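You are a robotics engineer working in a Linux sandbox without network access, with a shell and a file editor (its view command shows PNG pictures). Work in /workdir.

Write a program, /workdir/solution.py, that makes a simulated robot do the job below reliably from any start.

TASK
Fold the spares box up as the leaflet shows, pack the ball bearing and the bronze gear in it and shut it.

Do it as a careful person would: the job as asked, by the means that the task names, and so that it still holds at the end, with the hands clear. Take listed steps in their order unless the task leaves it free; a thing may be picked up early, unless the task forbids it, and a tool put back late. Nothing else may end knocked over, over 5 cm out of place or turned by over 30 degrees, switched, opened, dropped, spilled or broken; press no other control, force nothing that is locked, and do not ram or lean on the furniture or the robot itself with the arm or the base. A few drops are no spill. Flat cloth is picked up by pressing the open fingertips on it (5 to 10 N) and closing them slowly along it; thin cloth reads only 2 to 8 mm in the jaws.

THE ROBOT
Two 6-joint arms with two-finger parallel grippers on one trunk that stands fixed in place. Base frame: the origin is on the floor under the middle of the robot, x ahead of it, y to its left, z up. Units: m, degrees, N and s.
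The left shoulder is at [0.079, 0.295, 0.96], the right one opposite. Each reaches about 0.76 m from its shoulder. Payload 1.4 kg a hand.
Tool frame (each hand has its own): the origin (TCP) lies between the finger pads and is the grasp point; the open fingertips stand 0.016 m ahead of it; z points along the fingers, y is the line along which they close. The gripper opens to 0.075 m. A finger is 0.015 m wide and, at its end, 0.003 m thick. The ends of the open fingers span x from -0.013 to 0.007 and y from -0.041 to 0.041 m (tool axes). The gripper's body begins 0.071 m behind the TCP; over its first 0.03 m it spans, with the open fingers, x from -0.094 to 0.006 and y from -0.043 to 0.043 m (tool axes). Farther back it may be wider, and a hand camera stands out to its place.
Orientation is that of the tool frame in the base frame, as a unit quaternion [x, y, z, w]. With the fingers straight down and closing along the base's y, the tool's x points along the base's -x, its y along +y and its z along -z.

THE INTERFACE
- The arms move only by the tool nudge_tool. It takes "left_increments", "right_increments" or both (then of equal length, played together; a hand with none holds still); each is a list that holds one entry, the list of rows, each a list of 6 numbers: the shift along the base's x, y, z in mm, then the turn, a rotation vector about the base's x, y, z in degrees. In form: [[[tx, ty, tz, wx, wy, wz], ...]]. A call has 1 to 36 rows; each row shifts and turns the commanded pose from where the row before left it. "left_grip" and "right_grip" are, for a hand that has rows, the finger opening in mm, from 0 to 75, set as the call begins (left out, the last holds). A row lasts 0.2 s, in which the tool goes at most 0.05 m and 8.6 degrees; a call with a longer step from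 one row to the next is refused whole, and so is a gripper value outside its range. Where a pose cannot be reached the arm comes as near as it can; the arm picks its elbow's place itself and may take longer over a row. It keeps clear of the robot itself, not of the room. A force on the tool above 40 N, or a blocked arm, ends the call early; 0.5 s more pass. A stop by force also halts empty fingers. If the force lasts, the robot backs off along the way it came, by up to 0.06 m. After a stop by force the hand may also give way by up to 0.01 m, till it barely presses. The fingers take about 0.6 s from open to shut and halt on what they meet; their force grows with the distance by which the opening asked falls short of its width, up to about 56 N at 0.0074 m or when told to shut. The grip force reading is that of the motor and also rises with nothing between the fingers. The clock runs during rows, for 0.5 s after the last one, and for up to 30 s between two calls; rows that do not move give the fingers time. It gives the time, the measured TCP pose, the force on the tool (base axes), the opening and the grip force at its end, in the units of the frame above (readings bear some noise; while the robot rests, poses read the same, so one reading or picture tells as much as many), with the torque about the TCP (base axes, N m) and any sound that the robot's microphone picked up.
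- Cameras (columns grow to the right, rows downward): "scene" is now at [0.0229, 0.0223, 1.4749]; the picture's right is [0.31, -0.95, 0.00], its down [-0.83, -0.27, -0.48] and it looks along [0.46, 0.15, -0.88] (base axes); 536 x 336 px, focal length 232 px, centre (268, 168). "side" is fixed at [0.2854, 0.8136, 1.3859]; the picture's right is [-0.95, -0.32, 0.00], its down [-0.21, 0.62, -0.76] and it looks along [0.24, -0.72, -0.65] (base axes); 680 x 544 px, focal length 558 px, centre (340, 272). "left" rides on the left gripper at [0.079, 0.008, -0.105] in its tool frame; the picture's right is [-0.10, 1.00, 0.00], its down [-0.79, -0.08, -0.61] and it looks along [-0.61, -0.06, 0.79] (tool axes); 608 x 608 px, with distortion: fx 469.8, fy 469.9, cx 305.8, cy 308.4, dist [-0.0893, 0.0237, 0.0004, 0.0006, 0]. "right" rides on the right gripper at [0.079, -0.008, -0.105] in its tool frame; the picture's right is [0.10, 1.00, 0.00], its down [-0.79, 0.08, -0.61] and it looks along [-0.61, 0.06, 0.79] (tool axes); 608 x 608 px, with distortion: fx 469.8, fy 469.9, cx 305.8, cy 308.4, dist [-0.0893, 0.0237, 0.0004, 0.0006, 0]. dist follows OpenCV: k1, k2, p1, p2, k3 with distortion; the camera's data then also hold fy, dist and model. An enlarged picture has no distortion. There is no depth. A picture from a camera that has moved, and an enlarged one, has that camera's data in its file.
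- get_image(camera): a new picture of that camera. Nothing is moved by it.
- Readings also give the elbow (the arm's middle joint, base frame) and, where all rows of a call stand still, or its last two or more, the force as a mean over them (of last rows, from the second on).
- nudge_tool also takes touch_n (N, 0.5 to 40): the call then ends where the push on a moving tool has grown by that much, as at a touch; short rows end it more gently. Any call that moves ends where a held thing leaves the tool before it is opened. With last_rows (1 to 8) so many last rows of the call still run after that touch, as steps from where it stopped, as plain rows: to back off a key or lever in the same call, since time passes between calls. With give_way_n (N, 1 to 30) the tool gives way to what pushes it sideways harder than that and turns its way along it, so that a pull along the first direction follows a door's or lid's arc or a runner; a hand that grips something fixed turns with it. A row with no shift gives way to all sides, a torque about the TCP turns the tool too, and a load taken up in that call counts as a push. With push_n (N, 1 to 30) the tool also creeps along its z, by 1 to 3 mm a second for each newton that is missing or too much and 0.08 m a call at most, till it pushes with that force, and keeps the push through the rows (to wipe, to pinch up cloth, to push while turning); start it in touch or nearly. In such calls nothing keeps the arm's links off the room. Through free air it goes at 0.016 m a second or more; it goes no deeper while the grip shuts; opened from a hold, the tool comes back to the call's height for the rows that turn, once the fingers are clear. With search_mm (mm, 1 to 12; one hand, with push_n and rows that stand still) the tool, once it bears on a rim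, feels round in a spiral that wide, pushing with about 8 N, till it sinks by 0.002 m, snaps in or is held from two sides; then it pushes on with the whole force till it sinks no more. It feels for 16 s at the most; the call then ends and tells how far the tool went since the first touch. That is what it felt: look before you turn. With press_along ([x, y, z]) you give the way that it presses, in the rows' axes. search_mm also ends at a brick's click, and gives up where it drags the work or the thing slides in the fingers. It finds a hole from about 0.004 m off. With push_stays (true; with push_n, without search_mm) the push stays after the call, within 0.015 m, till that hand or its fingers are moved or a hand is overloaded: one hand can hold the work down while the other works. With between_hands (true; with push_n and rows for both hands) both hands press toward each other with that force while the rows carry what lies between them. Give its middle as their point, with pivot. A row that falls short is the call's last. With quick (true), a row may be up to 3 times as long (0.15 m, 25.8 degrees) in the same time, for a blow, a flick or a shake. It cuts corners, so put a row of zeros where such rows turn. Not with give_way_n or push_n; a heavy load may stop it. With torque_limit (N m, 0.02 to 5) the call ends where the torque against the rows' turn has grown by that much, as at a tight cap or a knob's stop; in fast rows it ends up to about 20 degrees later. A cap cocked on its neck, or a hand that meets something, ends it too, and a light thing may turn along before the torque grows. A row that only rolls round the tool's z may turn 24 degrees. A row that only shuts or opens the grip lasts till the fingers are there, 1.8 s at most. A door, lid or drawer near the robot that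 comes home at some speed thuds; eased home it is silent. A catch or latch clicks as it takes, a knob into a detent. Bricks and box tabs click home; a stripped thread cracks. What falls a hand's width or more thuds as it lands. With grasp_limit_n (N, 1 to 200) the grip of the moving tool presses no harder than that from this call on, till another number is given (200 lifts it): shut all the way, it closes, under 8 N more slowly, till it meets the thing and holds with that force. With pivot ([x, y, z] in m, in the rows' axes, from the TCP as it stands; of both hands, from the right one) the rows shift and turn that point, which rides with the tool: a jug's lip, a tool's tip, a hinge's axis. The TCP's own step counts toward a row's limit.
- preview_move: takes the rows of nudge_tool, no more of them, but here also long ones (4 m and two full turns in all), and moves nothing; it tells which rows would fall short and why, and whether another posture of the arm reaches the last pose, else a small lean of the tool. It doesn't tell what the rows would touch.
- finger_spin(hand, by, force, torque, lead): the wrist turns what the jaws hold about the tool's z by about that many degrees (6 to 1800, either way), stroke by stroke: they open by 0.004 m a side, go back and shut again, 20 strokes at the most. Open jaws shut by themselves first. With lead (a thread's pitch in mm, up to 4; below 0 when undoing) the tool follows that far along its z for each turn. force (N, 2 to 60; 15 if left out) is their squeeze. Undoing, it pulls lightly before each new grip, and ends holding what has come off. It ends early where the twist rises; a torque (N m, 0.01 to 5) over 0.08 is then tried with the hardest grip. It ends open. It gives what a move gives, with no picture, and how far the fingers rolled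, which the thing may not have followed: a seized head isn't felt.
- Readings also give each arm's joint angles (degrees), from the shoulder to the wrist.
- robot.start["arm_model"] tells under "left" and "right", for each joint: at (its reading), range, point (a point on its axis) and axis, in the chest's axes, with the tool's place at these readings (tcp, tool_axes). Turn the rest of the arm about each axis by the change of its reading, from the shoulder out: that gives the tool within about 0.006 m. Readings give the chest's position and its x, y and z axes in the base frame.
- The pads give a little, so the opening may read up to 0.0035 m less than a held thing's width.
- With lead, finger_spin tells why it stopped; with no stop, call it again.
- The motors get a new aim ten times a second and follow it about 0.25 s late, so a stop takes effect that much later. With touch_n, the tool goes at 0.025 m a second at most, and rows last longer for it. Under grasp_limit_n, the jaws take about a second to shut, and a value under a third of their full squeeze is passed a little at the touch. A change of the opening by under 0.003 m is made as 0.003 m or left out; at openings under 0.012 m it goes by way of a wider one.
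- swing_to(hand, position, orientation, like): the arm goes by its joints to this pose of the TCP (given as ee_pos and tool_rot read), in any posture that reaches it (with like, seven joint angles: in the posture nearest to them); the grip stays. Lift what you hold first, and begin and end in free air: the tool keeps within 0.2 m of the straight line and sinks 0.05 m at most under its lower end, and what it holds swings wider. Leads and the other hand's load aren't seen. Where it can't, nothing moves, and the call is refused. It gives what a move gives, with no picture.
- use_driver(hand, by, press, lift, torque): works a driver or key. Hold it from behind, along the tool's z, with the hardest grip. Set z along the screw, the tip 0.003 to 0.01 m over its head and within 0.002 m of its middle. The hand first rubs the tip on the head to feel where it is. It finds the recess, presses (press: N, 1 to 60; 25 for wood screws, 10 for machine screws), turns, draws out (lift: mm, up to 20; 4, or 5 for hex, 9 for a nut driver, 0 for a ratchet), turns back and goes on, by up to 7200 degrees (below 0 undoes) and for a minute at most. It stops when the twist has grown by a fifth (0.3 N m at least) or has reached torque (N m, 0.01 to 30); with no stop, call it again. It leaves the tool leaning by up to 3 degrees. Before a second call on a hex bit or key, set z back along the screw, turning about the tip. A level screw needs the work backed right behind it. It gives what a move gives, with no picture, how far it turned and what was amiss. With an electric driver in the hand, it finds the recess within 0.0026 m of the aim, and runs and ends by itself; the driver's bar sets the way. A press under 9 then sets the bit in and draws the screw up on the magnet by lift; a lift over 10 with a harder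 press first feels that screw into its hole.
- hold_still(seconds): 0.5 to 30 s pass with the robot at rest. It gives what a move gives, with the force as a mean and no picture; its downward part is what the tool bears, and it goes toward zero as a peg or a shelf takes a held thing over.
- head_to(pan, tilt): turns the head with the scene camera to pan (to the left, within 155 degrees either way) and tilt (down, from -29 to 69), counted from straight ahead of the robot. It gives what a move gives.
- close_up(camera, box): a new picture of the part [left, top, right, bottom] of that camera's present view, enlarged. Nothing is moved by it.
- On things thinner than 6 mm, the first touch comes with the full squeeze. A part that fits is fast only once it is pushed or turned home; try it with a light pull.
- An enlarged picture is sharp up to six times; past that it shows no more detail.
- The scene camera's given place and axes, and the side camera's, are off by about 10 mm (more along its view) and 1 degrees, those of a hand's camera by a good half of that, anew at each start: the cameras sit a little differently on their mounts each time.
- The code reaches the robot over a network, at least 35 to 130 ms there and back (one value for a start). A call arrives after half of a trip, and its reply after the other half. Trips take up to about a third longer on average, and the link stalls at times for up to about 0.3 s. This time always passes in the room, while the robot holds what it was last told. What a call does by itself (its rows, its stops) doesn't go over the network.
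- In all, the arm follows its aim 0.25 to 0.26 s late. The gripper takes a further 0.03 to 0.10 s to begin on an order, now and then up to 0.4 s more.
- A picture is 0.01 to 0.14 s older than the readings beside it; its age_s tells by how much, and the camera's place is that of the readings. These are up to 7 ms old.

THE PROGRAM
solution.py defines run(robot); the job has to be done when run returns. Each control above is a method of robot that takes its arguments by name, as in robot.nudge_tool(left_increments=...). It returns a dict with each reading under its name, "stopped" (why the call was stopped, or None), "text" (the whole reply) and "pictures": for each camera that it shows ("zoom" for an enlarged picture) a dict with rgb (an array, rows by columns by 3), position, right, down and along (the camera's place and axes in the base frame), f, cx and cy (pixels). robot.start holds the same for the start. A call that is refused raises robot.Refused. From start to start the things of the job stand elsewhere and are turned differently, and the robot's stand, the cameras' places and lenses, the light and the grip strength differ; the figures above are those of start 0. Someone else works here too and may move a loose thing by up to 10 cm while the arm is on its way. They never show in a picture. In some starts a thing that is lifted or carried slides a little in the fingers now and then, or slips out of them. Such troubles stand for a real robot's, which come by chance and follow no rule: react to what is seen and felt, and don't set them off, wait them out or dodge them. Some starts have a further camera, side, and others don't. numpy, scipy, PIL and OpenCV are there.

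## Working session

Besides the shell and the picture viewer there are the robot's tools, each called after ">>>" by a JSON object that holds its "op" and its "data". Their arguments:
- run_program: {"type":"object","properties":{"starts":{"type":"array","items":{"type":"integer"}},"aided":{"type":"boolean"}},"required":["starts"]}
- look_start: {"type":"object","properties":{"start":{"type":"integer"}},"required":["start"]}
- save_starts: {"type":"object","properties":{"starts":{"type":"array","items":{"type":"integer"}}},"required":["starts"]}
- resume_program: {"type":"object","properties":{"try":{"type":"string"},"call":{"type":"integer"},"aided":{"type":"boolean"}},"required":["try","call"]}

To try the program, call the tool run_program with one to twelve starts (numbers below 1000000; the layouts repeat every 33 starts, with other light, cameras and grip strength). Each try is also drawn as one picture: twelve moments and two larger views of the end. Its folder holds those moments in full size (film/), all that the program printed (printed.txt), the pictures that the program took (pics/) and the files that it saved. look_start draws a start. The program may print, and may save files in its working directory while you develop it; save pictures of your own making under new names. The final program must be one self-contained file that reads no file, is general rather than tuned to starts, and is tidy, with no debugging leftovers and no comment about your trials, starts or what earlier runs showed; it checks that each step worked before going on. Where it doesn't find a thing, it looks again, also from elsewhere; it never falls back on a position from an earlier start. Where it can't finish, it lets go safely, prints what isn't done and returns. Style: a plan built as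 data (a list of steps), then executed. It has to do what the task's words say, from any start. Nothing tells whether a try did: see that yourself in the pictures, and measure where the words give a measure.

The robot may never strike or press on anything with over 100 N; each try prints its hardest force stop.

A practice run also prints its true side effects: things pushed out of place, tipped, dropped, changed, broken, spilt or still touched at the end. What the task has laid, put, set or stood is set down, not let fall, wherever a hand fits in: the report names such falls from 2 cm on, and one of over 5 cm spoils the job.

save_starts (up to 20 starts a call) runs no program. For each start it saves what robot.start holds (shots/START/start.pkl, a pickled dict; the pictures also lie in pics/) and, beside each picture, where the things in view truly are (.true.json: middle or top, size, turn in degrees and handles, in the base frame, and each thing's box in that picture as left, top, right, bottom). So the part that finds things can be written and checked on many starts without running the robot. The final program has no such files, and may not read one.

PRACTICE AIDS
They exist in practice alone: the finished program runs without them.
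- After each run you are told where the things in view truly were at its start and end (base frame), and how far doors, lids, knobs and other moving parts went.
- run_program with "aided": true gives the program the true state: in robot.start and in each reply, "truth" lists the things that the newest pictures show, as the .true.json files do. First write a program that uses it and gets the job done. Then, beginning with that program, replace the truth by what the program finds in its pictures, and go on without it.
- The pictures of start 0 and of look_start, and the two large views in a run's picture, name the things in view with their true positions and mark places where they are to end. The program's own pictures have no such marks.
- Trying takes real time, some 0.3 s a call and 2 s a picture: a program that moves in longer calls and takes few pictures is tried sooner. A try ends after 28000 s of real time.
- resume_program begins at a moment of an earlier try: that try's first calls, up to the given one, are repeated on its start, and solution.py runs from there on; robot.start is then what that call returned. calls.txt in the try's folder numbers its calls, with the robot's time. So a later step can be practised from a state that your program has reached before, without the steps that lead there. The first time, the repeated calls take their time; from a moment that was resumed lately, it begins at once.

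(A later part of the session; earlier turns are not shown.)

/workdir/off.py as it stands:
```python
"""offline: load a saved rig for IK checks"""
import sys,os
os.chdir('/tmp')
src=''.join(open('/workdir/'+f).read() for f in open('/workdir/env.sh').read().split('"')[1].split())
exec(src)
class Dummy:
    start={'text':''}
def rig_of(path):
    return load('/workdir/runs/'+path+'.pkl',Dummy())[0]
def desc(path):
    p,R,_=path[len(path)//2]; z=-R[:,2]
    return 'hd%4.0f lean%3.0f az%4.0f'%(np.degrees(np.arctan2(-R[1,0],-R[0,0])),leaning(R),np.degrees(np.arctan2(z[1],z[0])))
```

>>> {"op": "run_program", "data": {"starts": [0,2,3,5,8,9,13,19], "aided": true}}

```text
start 0: the program ran to its end; ended at 13 s after 12 calls; force stops 0; side effects: none; picture: runs/082_start0/film.png
truly, at the start (base frame, m): spares box middle [0.494, 0.295, 0.741], turned -161.0 degrees; ball bearing middle [0.482, -0.18, 0.749], turned 113.0 degrees; spares box inside top [0.495, 0.293, 0.743], turned -161.0 degrees; bronze gear middle [0.612, -0.104, 0.748], turned 145.0 degrees; spares box right side middle [0.4, 0.263, 0.741], turned to 0.0 degrees (shut 90.0, open 0.0); spares box right back ear middle [0.433, 0.169, 0.741], turned to 0.0 degrees (shut 90.0, open 0.0); spares box right front ear middle [0.367, 0.359, 0.741], turned to -0.0 degrees (shut 90.0, open 0.0); spares box back wall middle [0.526, 0.201, 0.741], turned to -0.0 degrees (shut 90.0, open 0.0); spares box right lid wing middle [0.474, 0.08, 0.741], turned to 0.0 degrees (shut 90.0, open 0.0); spares box front wall middle [0.462, 0.389, 0.741], turned to -0.0 degrees (shut 90.0, open 0.0); spares box wall top middle [0.453, 0.413, 0.741], turned to -0.0 degrees (shut 90.0, open 0.0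); spares box lid middle [0.557, 0.112, 0.741], turned to 0.0 degrees (shut 90.0, open 0.0); spares box inner wall middle [0.445, 0.437, 0.741], turned to 0.0 degrees (shut 90.0, open 0.0); spares box left side middle [0.588, 0.327, 0.741], turned to 0.0 degrees (shut 90.0, open 0.0); spares box left back ear middle [0.62, 0.234, 0.741], turned to 0.0 degrees (shut 90.0, open 0.0); spares box left front ear middle [0.554, 0.423, 0.741], turned to -0.0 degrees (shut 90.0, open 0.0)
truly, at the end (base frame, m): spares box middle [0.494, 0.295, 0.741], turned -161.0 degrees; ball bearing middle [0.482, -0.18, 0.749], turned 113.0 degrees; spares box inside top [0.495, 0.293, 0.743], turned -161.0 degrees; bronze gear middle [0.612, -0.104, 0.748], turned 145.0 degrees; spares box lid flap middle [0.586, 0.028, 0.741], turned to 0.0 degrees (shut 90.0, open 0.0); spares box right front ear middle [0.367, 0.359, 0.741], turned to -0.0 degrees (shut 90.0, open 0.0); spares box right lid wing middle [0.474, 0.08, 0.741], turned to 0.0 degrees (shut 90.0, open 0.0); spares box right side middle [0.4, 0.263, 0.741], turned to 0.0 degrees (shut 90.0, open 0.0); spares box lid middle [0.557, 0.112, 0.741], turned to 0.0 degrees (shut 90.0, open 0.0); spares box front wall middle [0.462, 0.389, 0.741], turned to -0.0 degrees (shut 90.0, open 0.0); spares box wall top middle [0.453, 0.413, 0.741], turned to -0.0 degrees (shut 90.0, open 0.0); spares box inner wall middle [0.445, 0.437, 0.741], turned to 0.0 degrees (shut 90.0, open 0.0); spares box left lid wing middle [0.642, 0.138, 0.741], turned to 0.0 degrees (shut 90.0, open 0.0); spares box right back ear middle [0.433, 0.169, 0.741], turned to 0.0 degrees (shut 90.0, open 0.0); spares box back wall middle [0.526, 0.201,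 0.741], turned to -0.0 degrees (shut 90.0, open 0.0); spares box left front ear middle [0.554, 0.423, 0.741], turned to -0.0 degrees (shut 90.0, open 0.0)
truly, parts that move: spares box right side turns from 90 (shut) to 0 (open) degrees: 0 at the start, 0 to 0 on the way, 0 at the end; spares box right back ear turns from 90 (shut) to 0 (open) degrees: 0 at the start, 0 to 0 on the way, 0 at the end; spares box right front ear turns from 90 (shut) to 0 (open) degrees: -0 at the start, -0 to -0 on the way, -0 at the end; spares box back wall turns from 90 (shut) to 0 (open) degrees: -0 at the start, -0 to -0 on the way, -0 at the end; spares box right lid wing turns from 90 (shut) to 0 (open) degrees: 0 at the start, 0 to 0 on the way, 0 at the end; spares box front wall turns from 90 (shut) to 0 (open) degrees: -0 at the start, -0 to -0 on the way, -0 at the end; spares box wall top turns from 90 (shut) to 0 (open) degrees: -0 at the start, -0 to -0 on the way, -0 at the end; spares box lid turns from 90 (shut) to 0 (open) degrees: 0 at the start, 0 to 0 on the way, 0 at the end

start 2: the program ran to its end; ended at 10 s after 12 calls; force stops 0; side effects: none; picture: runs/082_start2/film.png
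truly, at the start (base frame, m): spares box middle [0.451, 0.113, 0.741], turned 157.0 degrees; ball bearing middle [0.448, -0.307, 0.749], turned -127.0 degrees; spares box inside top [0.451, 0.111, 0.743], turned 157.0 degrees; bronze gear middle [0.318, -0.186, 0.748], turned -140.0 degrees; priming bung middle [0.28, 0.605, 0.756], turned -90.0 degrees; black thumb nut middle [0.345, 0.573, 0.747], turned -90.0 degrees; pump vane middle [0.415, 0.568, 0.758], turned 0.0 degrees; black thumb nut middle [0.345, 0.635, 0.747], turned -90.0 degrees; pump vane middle [0.415, 0.61, 0.758], turned 0.0 degrees; spares box right front ear middle [0.399, 0.245, 0.741], turned to 0.0 degrees (shut 90.0, open 0.0); pump vane middle [0.49, 0.568, 0.758], turned 0.0 degrees; pump vane middle [0.415, 0.652, 0.758], turned 0.0 degrees; spares box lid flap middle [0.343, -0.148, 0.742], turned to -0.4 degrees (shut 90.0, open 0.0); pump vane middle [0.49, 0.652, 0.758], turned 0.0 degrees; spares box inner wall middle [0.509, 0.252, 0.741], turned to 0.0 degrees (shut 90.0, open 0.0); spares box right side middle [0.36, 0.151, 0.741], turned to -0.0 degrees (shut 90.0, open 0.0)
truly, at the end (base frame, m): spares box middle [0.451, 0.113, 0.741], turned 157.0 degrees; ball bearing middle [0.448, -0.307, 0.749], turned -127.0 degrees; spares box inside top [0.451, 0.111, 0.743], turned 157.0 degrees; bronze gear middle [0.318, -0.186, 0.748], turned -140.0 degrees; spares box lid flap middle [0.343, -0.148, 0.742], turned to -0.4 degrees (shut 90.0, open 0.0); spares box lid middle [0.377, -0.066, 0.742], turned to 0.1 degrees (shut 90.0, open 0.0); spares box right lid wing middle [0.294, -0.034, 0.742], turned to 0.0 degrees (shut 90.0, open 0.0); spares box left lid wing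 middle [0.458, -0.103, 0.742], turned to -0.0 degrees (shut 90.0, open 0.0); spares box right front ear middle [0.399, 0.245, 0.741], turned to 0.0 degrees (shut 90.0, open 0.0); spares box back wall middle [0.413, 0.021, 0.741], turned to -0.0 degrees (shut 90.0, open 0.0); spares box right back ear middle [0.322, 0.059, 0.741], turned to 0.0 degrees (shut 90.0, open 0.0); spares box left back ear middle [0.505, -0.016, 0.742], turned to 0.0 degrees (shut 90.0, open 0.0); spares box right side middle [0.36, 0.151, 0.741], turned to -0.0 degrees (shut 90.0, open 0.0); spares box wall top middle [0.499, 0.228, 0.741], turned to 0.0 degrees (shut 90.0, open 0.0); spares box inner wall middle [0.509, 0.252, 0.741], turned to 0.0 degrees (shut 90.0, open 0.0); spares box front wall middle [0.489, 0.204, 0.741], turned to 0.0 degrees (shut 90.0, open 0.0)
truly, parts that move: spares box right front ear turns from 90 (shut) to 0 (open) degrees: 0 at the start, 0 to 0 on the way, 0 at the end; spares box lid flap turns from 90 (shut) to 0 (open) degrees: -0.4 at the start, -0.4 to -0.4 on the way, -0.4 at the end; spares box inner wall turns from 90 (shut) to 0 (open) degrees: 0 at the start, 0 to 0 on the way, 0 at the end; spares box right side turns from 90 (shut) to 0 (open) degrees: -0 at the start, -0 to -0 on the way, -0 at the end; spares box wall top turns from 90 (shut) to 0 (open) degrees: 0 at the start, 0 to 0 on the way, 0 at the end; spares box front wall turns from 90 (shut) to 0 (open) degrees: 0 at the start, 0 to 0 on the way, 0 at the end; spares box right back ear turns from 90 (shut) to 0 (open) degrees: 0 at the start, 0 to 0 on the way, 0 at the end; spares box lid turns from 90 (shut) to 0 (open) degrees: 0.1 at the start, 0.1 to 0.1 on the way, 0.1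 at the end

start 3: the program ran to its end; ended at 15 s after 12 calls; force stops 0; side effects: none; picture: runs/082_start3/film.png
truly, at the start (base frame, m): spares box middle [0.451, 0.109, 0.741], turned -8.0 degrees; ball bearing middle [0.644, -0.148, 0.749], turned 109.0 degrees; spares box inside top [0.451, 0.111, 0.743], turned -8.0 degrees; bronze gear middle [0.438, -0.258, 0.748], turned 37.0 degrees; spares box inner wall middle [0.431, -0.04, 0.741], turned to 0.0 degrees (shut 90.0, open 0.0); priming bung middle [0.38, 0.705, 0.756], turned -90.0 degrees; black thumb nut middle [0.445, 0.673, 0.747], turned -90.0 degrees; spares box wall top middle [0.435, -0.015, 0.741], turned to -0.0 degrees (shut 90.0, open 0.0); spares box lid flap middle [0.489, 0.389, 0.741], turned to 0.0 degrees (shut 90.0, open 0.0); spares box left lid wing middle [0.389, 0.315, 0.741], turned to 0.0 degrees (shut 90.0, open 0.0); spares box front wall middle [0.438, 0.011, 0.741], turned to -0.0 degrees (shut 90.0, open 0.0); spares box left front ear middle [0.34, 0.021, 0.741], turned to -0.0 degrees (shut 90.0, open 0.0); black thumb nut middle [0.445, 0.735, 0.747], turned -90.0 degrees; spares box right front ear middle [0.536, -0.005, 0.741], turned to -0.0 degrees (shut 90.0, open 0.0); pump vane middle [0.515, 0.71, 0.758], turned 0.0 degrees; spares box lid middle [0.477, 0.301, 0.741], turned to 0.0 degrees (shut 90.0, open 0.0)
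truly, at the end (base frame, m): spares box middle [0.451, 0.109, 0.741], turned -8.0 degrees; ball bearing middle [0.644, -0.148, 0.749], turned 109.0 degrees; spares box inside top [0.451, 0.111, 0.743], turned -8.0 degrees; bronze gear middle [0.438, -0.258, 0.748], turned 37.0 degrees; spares box left lid wing middle [0.389, 0.315, 0.741], turned to 0.0 degrees (shut 90.0, open 0.0); spares box inner wall middle [0.431, -0.04, 0.741], turned to 0.0 degrees (shut 90.0, open 0.0); spares box left back ear middle [0.366, 0.22, 0.741], turned to 0.0 degrees (shut 90.0, open 0.0); spares box wall top middle [0.435, -0.015, 0.741], turned to -0.0 degrees (shut 90.0, open 0.0); spares box front wall middle [0.438, 0.011, 0.741], turned to -0.0 degrees (shut 90.0, open 0.0); spares box lid middle [0.477, 0.301, 0.741], turned to 0.0 degrees (shut 90.0, open 0.0); spares box right front ear middle [0.536, -0.005, 0.741], turned to -0.0 degrees (shut 90.0, open 0.0); spares box lid flap middle [0.489, 0.389, 0.741], turned to 0.0 degrees (shut 90.0, open 0.0); spares box back wall middle [0.464, 0.207, 0.741], turned to -0.0 degrees (shut 90.0, open 0.0); spares box left side middle [0.353, 0.122, 0.741], turned to 0.0 degrees (shut 90.0, open 0.0); spares box left front ear middle [0.34, 0.021, 0.741], turned to -0.0 degrees (shut 90.0, open 0.0); spares box right lid wing middle [0.566, 0.292, 0.741], turned to 0.0 degrees (shut 90.0, open 0.0)
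truly, parts that move: spares box inner wall turns from 90 (shut) to 0 (open) degrees: 0 at the start, 0 to 0 on the way, 0 at the end; spares box wall top turns from 90 (shut) to 0 (open) degrees: -0 at the start, -0 to -0 on the way, -0 at the end; spares box lid flap turns from 90 (shut) to 0 (open) degrees: 0 at the start, 0 to 0 on the way, 0 at the end; spares box left lid wing turns from 90 (shut) to 0 (open) degrees: 0 at the start, 0 to 0 on the way, 0 at the end; spares box front wall turns from 90 (shut) to 0 (open) degrees: -0 at the start, -0 to -0 on the way, -0 at the end; spares box left front ear turns from 90 (shut) to 0 (open) degrees: -0 at the start, -0 to -0 on the way, -0 at the end; spares box right front ear turns from 90 (shut) to 0 (open) degrees: -0 at the start, -0 to -0 on the way, -0 at the end; spares box lid turns from 90 (shut) to 0 (open) degrees: 0 at the start, 0 to 0 on the way, 0 at the end

start 5: the program ran to its end; ended at 14 s after 12 calls; force stops 0; side effects: none; picture: runs/082_start5/film.png
truly, at the start (base frame, m): spares box middle [0.458, 0.323, 0.741], turned 24.0 degrees; ball bearing middle [0.619, -0.011, 0.749], turned -121.0 degrees; spares box inside top [0.457, 0.325, 0.743], turned 24.0 degrees; bronze gear middle [0.511, -0.24, 0.748], turned 47.0 degrees; spares box left side middle [0.367, 0.282, 0.741], turned to 0.0 degrees (shut 90.0, open 0.0); spares box left back ear middle [0.327, 0.372, 0.741], turned to 0.0 degrees (shut 90.0, open 0.0); spares box left front ear middle [0.409, 0.19, 0.741], turned to -0.0 degrees (shut 90.0, open 0.0); spares box left lid wing middle [0.296, 0.465, 0.741], turned to 0.0 degrees (shut 90.0, open 0.0); spares box back wall middle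 [0.417, 0.414, 0.741], turned to -0.0 degrees (shut 90.0, open 0.0); spares box front wall middle [0.499, 0.233, 0.741], turned to -0.0 degrees (shut 90.0, open 0.0); spares box wall top middle [0.509, 0.209, 0.741], turned to -0.0 degrees (shut 90.0, open 0.0); spares box lid middle [0.378, 0.499, 0.741], turned to -0.0 degrees (shut 90.0, open 0.0); spares box inner wall middle [0.52, 0.186, 0.741], turned to 0.0 degrees (shut 90.0, open 0.0); spares box right side middle [0.548, 0.364, 0.741], turned to -0.0 degrees (shut 90.0, open 0.0); spares box right back ear middle [0.507, 0.454, 0.741], turned to 0.0 degrees (shut 90.0, open 0.0); spares box lid flap middle [0.341, 0.581, 0.741], turned to 0.0 degrees (shut 90.0, open 0.0)
truly, at the end (base frame, m): spares box middle [0.458, 0.323, 0.741], turned 24.0 degrees; ball bearing middle [0.619, -0.011, 0.749], turned -121.0 degrees; spares box inside top [0.457, 0.325, 0.743], turned 24.0 degrees; bronze gear middle [0.511, -0.24, 0.748], turned 47.0 degrees; spares box left back ear middle [0.327, 0.372, 0.741], turned to 0.0 degrees (shut 90.0, open 0.0); spares box left side middle [0.367, 0.282, 0.741], turned to 0.0 degrees (shut 90.0, open 0.0); spares box left lid wing middle [0.296, 0.465, 0.741], turned to 0.0 degrees (shut 90.0, open 0.0); spares box back wall middle [0.417, 0.414, 0.741], turned to -0.0 degrees (shut 90.0, open 0.0); spares box left front ear middle [0.409, 0.19, 0.741], turned to -0.0 degrees (shut 90.0, open 0.0); spares box lid middle [0.378, 0.499, 0.741], turned to -0.0 degrees (shut 90.0, open 0.0); spares box front wall middle [0.499, 0.233, 0.741], turned to -0.0 degrees (shut 90.0, open 0.0); spares box right back ear middle [0.507, 0.454, 0.741], turned to 0.0 degrees (shut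 90.0, open 0.0); spares box wall top middle [0.509, 0.209, 0.741], turned to -0.0 degrees (shut 90.0, open 0.0); spares box lid flap middle [0.341, 0.581, 0.741], turned to 0.0 degrees (shut 90.0, open 0.0); spares box right side middle [0.548, 0.364, 0.741], turned to -0.0 degrees (shut 90.0, open 0.0); spares box right lid wing middle [0.458, 0.539, 0.741], turned to 0.0 degrees (shut 90.0, open 0.0)
truly, parts that move: spares box left side turns from 90 (shut) to 0 (open) degrees: 0 at the start, 0 to 0 on the way, 0 at the end; spares box left back ear turns from 90 (shut) to 0 (open) degrees: 0 at the start, 0 to 0 on the way, 0 at the end; spares box left front ear turns from 90 (shut) to 0 (open) degrees: -0 at the start, -0 to -0 on the way, -0 at the end; spares box left lid wing turns from 90 (shut) to 0 (open) degrees: 0 at the start, 0 to 0 on the way, 0 at the end; spares box back wall turns from 90 (shut) to 0 (open) degrees: -0 at the start, -0 to -0 on the way, -0 at the end; spares box front wall turns from 90 (shut) to 0 (open) degrees: -0 at the start, -0 to -0 on the way, -0 at the end; spares box wall top turns from 90 (shut) to 0 (open) degrees: -0 at the start, -0 to -0 on the way, -0 at the end; spares box lid turns from 90 (shut) to 0 (open) degrees: -0 at the start, -0 to -0 on the way, -0 at the end

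start 8: the program ran to its end; ended at 11 s after 12 calls; force stops 0; side effects: none; picture: runs/082_start8/film.png
truly, at the start (base frame, m): spares box middle [0.382, 0.182, 0.741], turned 175.0 degrees; ball bearing middle [0.273, -0.281, 0.749], turned -89.0 degrees; spares box inside top [0.382, 0.181, 0.743], turned 175.0 degrees; bronze gear middle [0.398, -0.205, 0.748], turned -110.0 degrees; black thumb nut middle [0.345, 0.573, 0.747], turned -90.0 degrees; pump vane middle [0.415, 0.568, 0.758], turned 0.0 degrees; priming bung middle [0.28, 0.605, 0.756], turned -90.0 degrees; pump vane middle [0.415, 0.61, 0.758], turned 0.0 degrees; black thumb nut middle [0.345, 0.635, 0.747], turned -90.0 degrees; pump vane middle [0.49, 0.568, 0.758], turned 0.0 degrees; pump vane middle [0.415, 0.652, 0.758], turned 0.0 degrees; pump vane middle [0.49, 0.61, 0.758], turned 0.0 degrees; spares box lid flap middle [0.359, -0.099, 0.741], turned to 0.0 degrees (shut 90.0, open 0.0); spares box inner wall middle [0.394, 0.333, 0.741], turned to 0.0 degrees (shut 90.0, open 0.0); spares box wall top middle [0.392, 0.307, 0.741], turned to -0.0 degrees (shut 90.0, open 0.0); pump vane middle [0.49, 0.652, 0.758], turned 0.0 degrees
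truly, at the end (base frame, m): spares box middle [0.382, 0.182, 0.741], turned 175.0 degrees; ball bearing middle [0.273, -0.281, 0.749], turned -89.0 degrees; spares box inside top [0.382, 0.181, 0.743], turned 175.0 degrees; bronze gear middle [0.398, -0.205, 0.748], turned -110.0 degrees; spares box lid flap middle [0.359, -0.099, 0.741], turned to 0.0 degrees (shut 90.0, open 0.0); spares box right front ear middle [0.292, 0.292, 0.741], turned to -0.0 degrees (shut 90.0, open 0.0); spares box left lid wing middle [0.455, -0.02, 0.741], turned to 0.0 degrees (shut 90.0, open 0.0); spares box lid middle [0.366, -0.01, 0.741], turned to 0.0 degrees (shut 90.0, open 0.0); spares box wall top middle [0.392, 0.307, 0.741], turned to -0.0 degrees (shut 90.0, open 0.0); spares box inner wall middle [0.394, 0.333, 0.741], turned to 0.0 degrees (shut 90.0, open 0.0); spares box front wall middle [0.39, 0.281, 0.741], turned to -0.0 degrees (shut 90.0, open 0.0); spares box right lid wing middle [0.277, -0.006, 0.741], turned to 0.0 degrees (shut 90.0, open 0.0); spares box right side middle [0.283, 0.19, 0.741], turned to 0.0 degrees (shut 90.0, open 0.0); spares box left front ear middle [0.489, 0.276, 0.741], turned to -0.0 degrees (shut 90.0, open 0.0); spares box back wall middle [0.374, 0.084, 0.741], turned to -0.0 degrees (shut 90.0, open 0.0); spares box left back ear middle [0.473, 0.076, 0.741], turned to 0.0 degrees (shut 90.0, open 0.0)
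truly, parts that move: spares box lid flap turns from 90 (shut) to 0 (open) degrees: 0 at the start, 0 to 0 on the way, 0 at the end; spares box inner wall turns from 90 (shut) to 0 (open) degrees: 0 at the start, 0 to 0 on the way, 0 at the end; spares box wall top turns from 90 (shut) to 0 (open) degrees: -0 at the start, -0 to -0 on the way, -0 at the end; spares box right front ear turns from 90 (shut) to 0 (open) degrees: -0 at the start, -0 to -0 on the way, -0 at the end; spares box front wall turns from 90 (shut) to 0 (open) degrees: -0 at the start, -0 to -0 on the way, -0 at the end; spares box right side turns from 90 (shut) to 0 (open) degrees: 0 at the start, 0 to 0 on the way, 0 at the end; spares box left front ear turns from 90 (shut) to 0 (open) degrees: -0 at the start, -0 to -0 on the way, -0 at the end; spares box right back ear turns from 90 (shut) to 0 (open) degrees: 0 at the start, 0 to 0 on the way, 0 at the end

start 9: the program ran to its end; ended at 12 s after 12 calls; force stops 0; side effects: none; picture: runs/082_start9/film.png
truly, at the start (base frame, m): spares box middle [0.549, 0.197, 0.741], turned 155.0 degrees; ball bearing middle [0.542, -0.206, 0.749], turned -13.0 degrees; spares box inside top [0.548, 0.195, 0.743], turned 155.0 degrees; bronze gear middle [0.522, -0.433, 0.748], turned 104.0 degrees; priming bung middle [0.48, 0.505, 0.756], turned -90.0 degrees; spares box right front ear middle [0.503, 0.331, 0.741], turned to -0.0 degrees (shut 90.0, open 0.0); black thumb nut middle [0.545, 0.473, 0.747], turned -90.0 degrees; black thumb nut middle [0.545, 0.535, 0.747], turned -90.0 degrees; spares box right side middle [0.459, 0.239, 0.741], turned to 0.0 degrees (shut 90.0, open 0.0); pump cover middle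 [0.53, 0.65, 0.748], turned -90.0 degrees; pump vane middle [0.615, 0.468, 0.758], turned 0.0 degrees; spares box right back ear middle [0.417, 0.15, 0.741], turned to 0.0 degrees (shut 90.0, open 0.0); pump vane middle [0.615, 0.51, 0.758], turned 0.0 degrees; pump vane middle [0.615, 0.552, 0.758], turned 0.0 degrees; spares box wall top middle [0.602, 0.31, 0.741], turned to -0.0 degrees (shut 90.0, open 0.0); spares box front wall middle [0.591, 0.286, 0.741], turned to -0.0 degrees (shut 90.0, open 0.0)
truly, at the end (base frame, m): spares box middle [0.549, 0.197, 0.741], turned 155.0 degrees; ball bearing middle [0.542, -0.206, 0.749], turned -13.0 degrees; spares box inside top [0.548, 0.195, 0.743], turned 155.0 degrees; bronze gear middle [0.522, -0.433, 0.748], turned 104.0 degrees; spares box right side middle [0.459, 0.239, 0.741], turned to 0.0 degrees (shut 90.0, open 0.0); spares box right front ear middle [0.503, 0.331, 0.741], turned to -0.0 degrees (shut 90.0, open 0.0); spares box right back ear middle [0.417, 0.15, 0.741], turned to 0.0 degrees (shut 90.0, open 0.0); priming bung middle [0.48, 0.505, 0.756], turned -90.0 degrees; spares box right lid wing middle [0.384, 0.057, 0.741], turned to 0.0 degrees (shut 90.0, open 0.0); black thumb nut middle [0.545, 0.473, 0.747], turned -90.0 degrees; spares box front wall middle [0.591, 0.286, 0.741], turned to -0.0 degrees (shut 90.0, open 0.0); spares box back wall middle [0.506, 0.107, 0.741], turned to -0.0 degrees (shut 90.0, open 0.0); spares box wall top middle [0.602, 0.31, 0.741], turned to -0.0 degrees (shut 90.0, open 0.0); black thumb nut middle [0.545, 0.535, 0.747], turned -90.0 degrees; spares box inner wall middle [0.613, 0.333, 0.741], turned to 0.0 degrees (shut 90.0, open 0.0); spares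 box lid flap middle [0.428, -0.059, 0.741], turned to 0.0 degrees (shut 90.0, open 0.0)
truly, parts that move: spares box right front ear turns from 90 (shut) to 0 (open) degrees: -0 at the start, -0 to -0 on the way, -0 at the end; spares box right side turns from 90 (shut) to 0 (open) degrees: 0 at the start, 0 to 0 on the way, 0 at the end; spares box right back ear turns from 90 (shut) to 0 (open) degrees: 0 at the start, 0 to 0 on the way, 0 at the end; spares box wall top turns from 90 (shut) to 0 (open) degrees: -0 at the start, -0 to -0 on the way, -0 at the end; spares box front wall turns from 90 (shut) to 0 (open) degrees: -0 at the start, -0 to -0 on the way, -0 at the end; spares box right lid wing turns from 90 (shut) to 0 (open) degrees: 0 at the start, 0 to 0 on the way, 0 at the end; spares box lid flap turns from 90 (shut) to 0 (open) degrees: 0 at the start, 0 to 0 on the way, 0 at the end; spares box back wall turns from 90 (shut) to 0 (open) degrees: -0 at the start, -0 to -0 on the way, -0 at the end

start 13: the program ran to its end; ended at 12 s after 12 calls; force stops 0; side effects: none; picture: runs/082_start13/film.png
truly, at the start (base frame, m): spares box middle [0.456, 0.054, 0.741], turned -165.0 degrees; ball bearing middle [0.338, -0.226, 0.749], turned -66.0 degrees; spares box inside top [0.457, 0.052, 0.743], turned -165.0 degrees; bronze gear middle [0.542, -0.25, 0.748], turned -48.0 degrees; black thumb nut middle [0.395, 0.573, 0.747], turned -90.0 degrees; priming bung middle [0.33, 0.605, 0.756], turned -90.0 degrees; pump vane middle [0.465, 0.568, 0.758], turned 0.0 degrees; black thumb nut middle [0.395, 0.635, 0.747], turned -90.0 degrees; pump vane middle [0.465, 0.61, 0.758], turned 0.0 degrees; pump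 vane middle [0.465, 0.652, 0.758], turned 0.0 degrees; pump vane middle [0.54, 0.652, 0.758], turned 0.0 degrees; pump cover middle [0.38, 0.75, 0.748], turned -90.0 degrees; spares box inner wall middle [0.416, 0.199, 0.741], turned to 0.0 degrees (shut 90.0, open 0.0); spares box wall top middle [0.423, 0.174, 0.741], turned to 0.0 degrees (shut 90.0, open 0.0); spares box front wall middle [0.43, 0.149, 0.741], turned to 0.0 degrees (shut 90.0, open 0.0); spares box left front ear middle [0.525, 0.178, 0.741], turned to 0.0 degrees (shut 90.0, open 0.0)
truly, at the end (base frame, m): spares box middle [0.456, 0.054, 0.741], turned -165.0 degrees; ball bearing middle [0.338, -0.226, 0.749], turned -66.0 degrees; spares box inside top [0.457, 0.052, 0.743], turned -165.0 degrees; bronze gear middle [0.542, -0.25, 0.748], turned -48.0 degrees; spares box lid flap middle [0.531, -0.219, 0.742], turned to -0.5 degrees (shut 90.0, open 0.0); spares box lid middle [0.507, -0.133, 0.742], turned to 0.1 degrees (shut 90.0, open 0.0); spares box right lid wing middle [0.422, -0.159, 0.742], turned to 0.0 degrees (shut 90.0, open 0.0); spares box left lid wing middle [0.594, -0.112, 0.742], turned to 0.0 degrees (shut 90.0, open 0.0); spares box back wall middle [0.483, -0.042, 0.741], turned to -0.0 degrees (shut 90.0, open 0.0); spares box right back ear middle [0.387, -0.068, 0.741], turned to 0.0 degrees (shut 90.0, open 0.0); spares box left back ear middle [0.578, -0.015, 0.741], turned to 0.0 degrees (shut 90.0, open 0.0); spares box inner wall middle [0.416, 0.199, 0.741], turned to 0.0 degrees (shut 90.0, open 0.0); spares box wall top middle [0.423, 0.174, 0.741], turned to 0.0 degrees (shut 90.0, open 0.0); spares box right front ear middle [0.334, 0.126, 0.741],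 turned to 0.0 degrees (shut 90.0, open 0.0); spares box front wall middle [0.43, 0.149, 0.741], turned to 0.0 degrees (shut 90.0, open 0.0); ring binder middle [0.78, -0.45, 0.899], turned -90.0 degrees
truly, parts that move: spares box inner wall turns from 90 (shut) to 0 (open) degrees: 0 at the start, 0 to 0 on the way, 0 at the end; spares box wall top turns from 90 (shut) to 0 (open) degrees: 0 at the start, 0 to 0 on the way, 0 at the end; spares box front wall turns from 90 (shut) to 0 (open) degrees: 0 at the start, 0 to 0 on the way, 0 at the end; spares box left front ear turns from 90 (shut) to 0 (open) degrees: 0 at the start, 0 to 0 on the way, 0 at the end; spares box right front ear turns from 90 (shut) to 0 (open) degrees: 0 at the start, 0 to 0 on the way, 0 at the end; spares box right lid wing turns from 90 (shut) to 0 (open) degrees: 0 at the start, 0 to 0 on the way, 0 at the end; spares box lid flap turns from 90 (shut) to 0 (open) degrees: -0.5 at the start, -0.5 to -0.5 on the way, -0.5 at the end; spares box right back ear turns from 90 (shut) to 0 (open) degrees: 0 at the start, 0 to 0 on the way, 0 at the end

start 19: the program ran to its end; ended at 15 s after 12 calls; force stops 0; side effects: none; picture: runs/082_start19/film.png
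truly, at the start (base frame, m): spares box middle [0.454, 0.298, 0.741], turned 12.0 degrees; ball bearing middle [0.543, 0.03, 0.749], turned 1.0 degrees; spares box inside top [0.454, 0.299, 0.743], turned 12.0 degrees; bronze gear middle [0.404, -0.036, 0.748], turned -169.0 degrees; spares box left side middle [0.357, 0.276, 0.741], turned to 0.0 degrees (shut 90.0, open 0.0); spares box left back ear middle [0.336, 0.373, 0.741], turned to 0.0 degrees (shut 90.0, open 0.0); spares box left front ear middle [0.379, 0.177, 0.741], turned to -0.0 degrees (shut 90.0, open 0.0); spares box back wall middle [0.433, 0.395, 0.741], turned to -0.0 degrees (shut 90.0, open 0.0); spares box front wall middle [0.475, 0.201, 0.741], turned to -0.0 degrees (shut 90.0, open 0.0); spares box left lid wing middle [0.325, 0.47, 0.741], turned to 0.0 degrees (shut 90.0, open 0.0); spares box wall top middle [0.481, 0.175, 0.741], turned to -0.0 degrees (shut 90.0, open 0.0); spares box lid middle [0.413, 0.486, 0.741], turned to 0.0 degrees (shut 90.0, open 0.0); spares box inner wall middle [0.486, 0.15, 0.741], turned to 0.0 degrees (shut 90.0, open 0.0); spares box right side middle [0.551, 0.319, 0.741], turned to 0.0 degrees (shut 90.0, open 0.0); spares box right back ear middle [0.53, 0.415, 0.741], turned to 0.0 degrees (shut 90.0, open 0.0); spares box right front ear middle [0.573, 0.219, 0.741], turned to -0.0 degrees (shut 90.0, open 0.0)
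truly, at the end (base frame, m): spares box middle [0.454, 0.298, 0.741], turned 12.0 degrees; ball bearing middle [0.543, 0.03, 0.749], turned 1.0 degrees; spares box inside top [0.454, 0.299, 0.743], turned 12.0 degrees; bronze gear middle [0.464, -0.015, 0.748], turned -168.0 degrees; spares box left back ear middle [0.336, 0.373, 0.741], turned to 0.0 degrees (shut 90.0, open 0.0); spares box inner wall middle [0.486, 0.15, 0.741], turned to 0.0 degrees (shut 90.0, open 0.0); spares box left side middle [0.357, 0.276, 0.741], turned to 0.0 degrees (shut 90.0, open 0.0); spares box left front ear middle [0.379, 0.177, 0.741], turned to -0.0 degrees (shut 90.0, open 0.0); spares box wall top middle [0.481, 0.175, 0.741], turned to -0.0 degrees (shut 90.0, open 0.0); spares box left lid wing middle [0.325, 0.47, 0.741], turned to 0.0 degrees (shut 90.0, open 0.0); spares box front wall middle [0.475, 0.201, 0.741], turned to -0.0 degrees (shut 90.0, open 0.0); spares box back wall middle [0.433, 0.395, 0.741], turned to -0.0 degrees (shut 90.0, open 0.0); spares box lid middle [0.413, 0.486, 0.741], turned to 0.0 degrees (shut 90.0, open 0.0); spares box right front ear middle [0.573, 0.219, 0.741], turned to -0.0 degrees (shut 90.0, open 0.0); spares box right back ear middle [0.53, 0.415, 0.741], turned to 0.0 degrees (shut 90.0, open 0.0); spares box right side middle [0.551, 0.319, 0.741], turned to 0.0 degrees (shut 90.0, open 0.0)
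truly, parts that move: spares box left side turns from 90 (shut) to 0 (open) degrees: 0 at the start, 0 to 0 on the way, 0 at the end; spares box left back ear turns from 90 (shut) to 0 (open) degrees: 0 at the start, 0 to 0 on the way, 0 at the end; spares box left front ear turns from 90 (shut) to 0 (open) degrees: -0 at the start, -0 to -0 on the way, -0 at the end; spares box back wall turns from 90 (shut) to 0 (open) degrees: -0 at the start, -0 to -0 on the way, -0 at the end; spares box front wall turns from 90 (shut) to 0 (open) degrees: -0 at the start, -0 to -0 on the way, -0 at the end; spares box left lid wing turns from 90 (shut) to 0 (open) degrees: 0 at the start, 0 to 0 on the way, 0 at the end; spares box wall top turns from 90 (shut) to 0 (open) degrees: -0 at the start, -0 to -0 on the way, -0 at the end; spares box lid turns from 90 (shut) to 0 (open) degrees: 0 at the start, 0 to 0 on the way, 0 at the end
```

```bash
cd /workdir; ls; ls lib* dev 2>/dev/null; cat env.sh mk.sh; wc -l $(. ./env.sh; echo $LIB); ps aux | grep map.py | head
```

```text
L
L2
M
__pycache__
an1.py
an10.py
an11.py
an12.py
an13.py
an14.py
an15.py
an16.py
an17.py
an18.py
an2.py
an20.py
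an21.py
an22.py
an23.py
an24.py
an25.py
an26.py
an27.py
an28.py
an29.py
an3.py
an30.py
an4.py
an5.py
an6.py
an7.py
an8.py
an9.py
calib.pkl
dev
dev_old1
dev_old2
env.sh
mk.sh
mont.py
off.py
pics
plot.py
runs
shots
solution.py
spheres.pkl
start0
top.py
dev:
a_head.py
b_arm.py
base.py
c_view.py
d_rig.py
e1.py
e2.py
e3.py
e4.py
e5.py
e6.py
e7.py
e_box.py
f1.py
f2.py
f3.py
f4.py
f5.py
f6.py
f7.py
f8.py
f_plan.py
g1.py
g2.py
g3.py
g4.py
g5.py
g_ops.py
h1.py
h10.py
h11.py
h12.py
h13.py
h14.py
h2.py
h3.py
h4.py
h5.py
h6.py
h7.py
h8.py
h9.py
k1.py
vis0.py
x_dbg.py
LIB="dev/a_head.py dev/b_arm.py dev/c_view.py dev/d_rig.py dev/e_box.py dev/f_plan.py dev/g_ops.py dev/x_dbg.py"
#!/bin/bash
cd /workdir; cat "$@" > solution.py; python3 -m py_compile solution.py
   85 dev/a_head.py
  221 dev/b_arm.py
  126 dev/c_view.py
  184 dev/d_rig.py
  103 dev/e_box.py
  123 dev/f_plan.py
  729 dev/g_ops.py
  157 dev/x_dbg.py
 1728 total
agent    11243  0.0  0.0   4320  2696 ?        S    12:05   0:00 grep map.py
```

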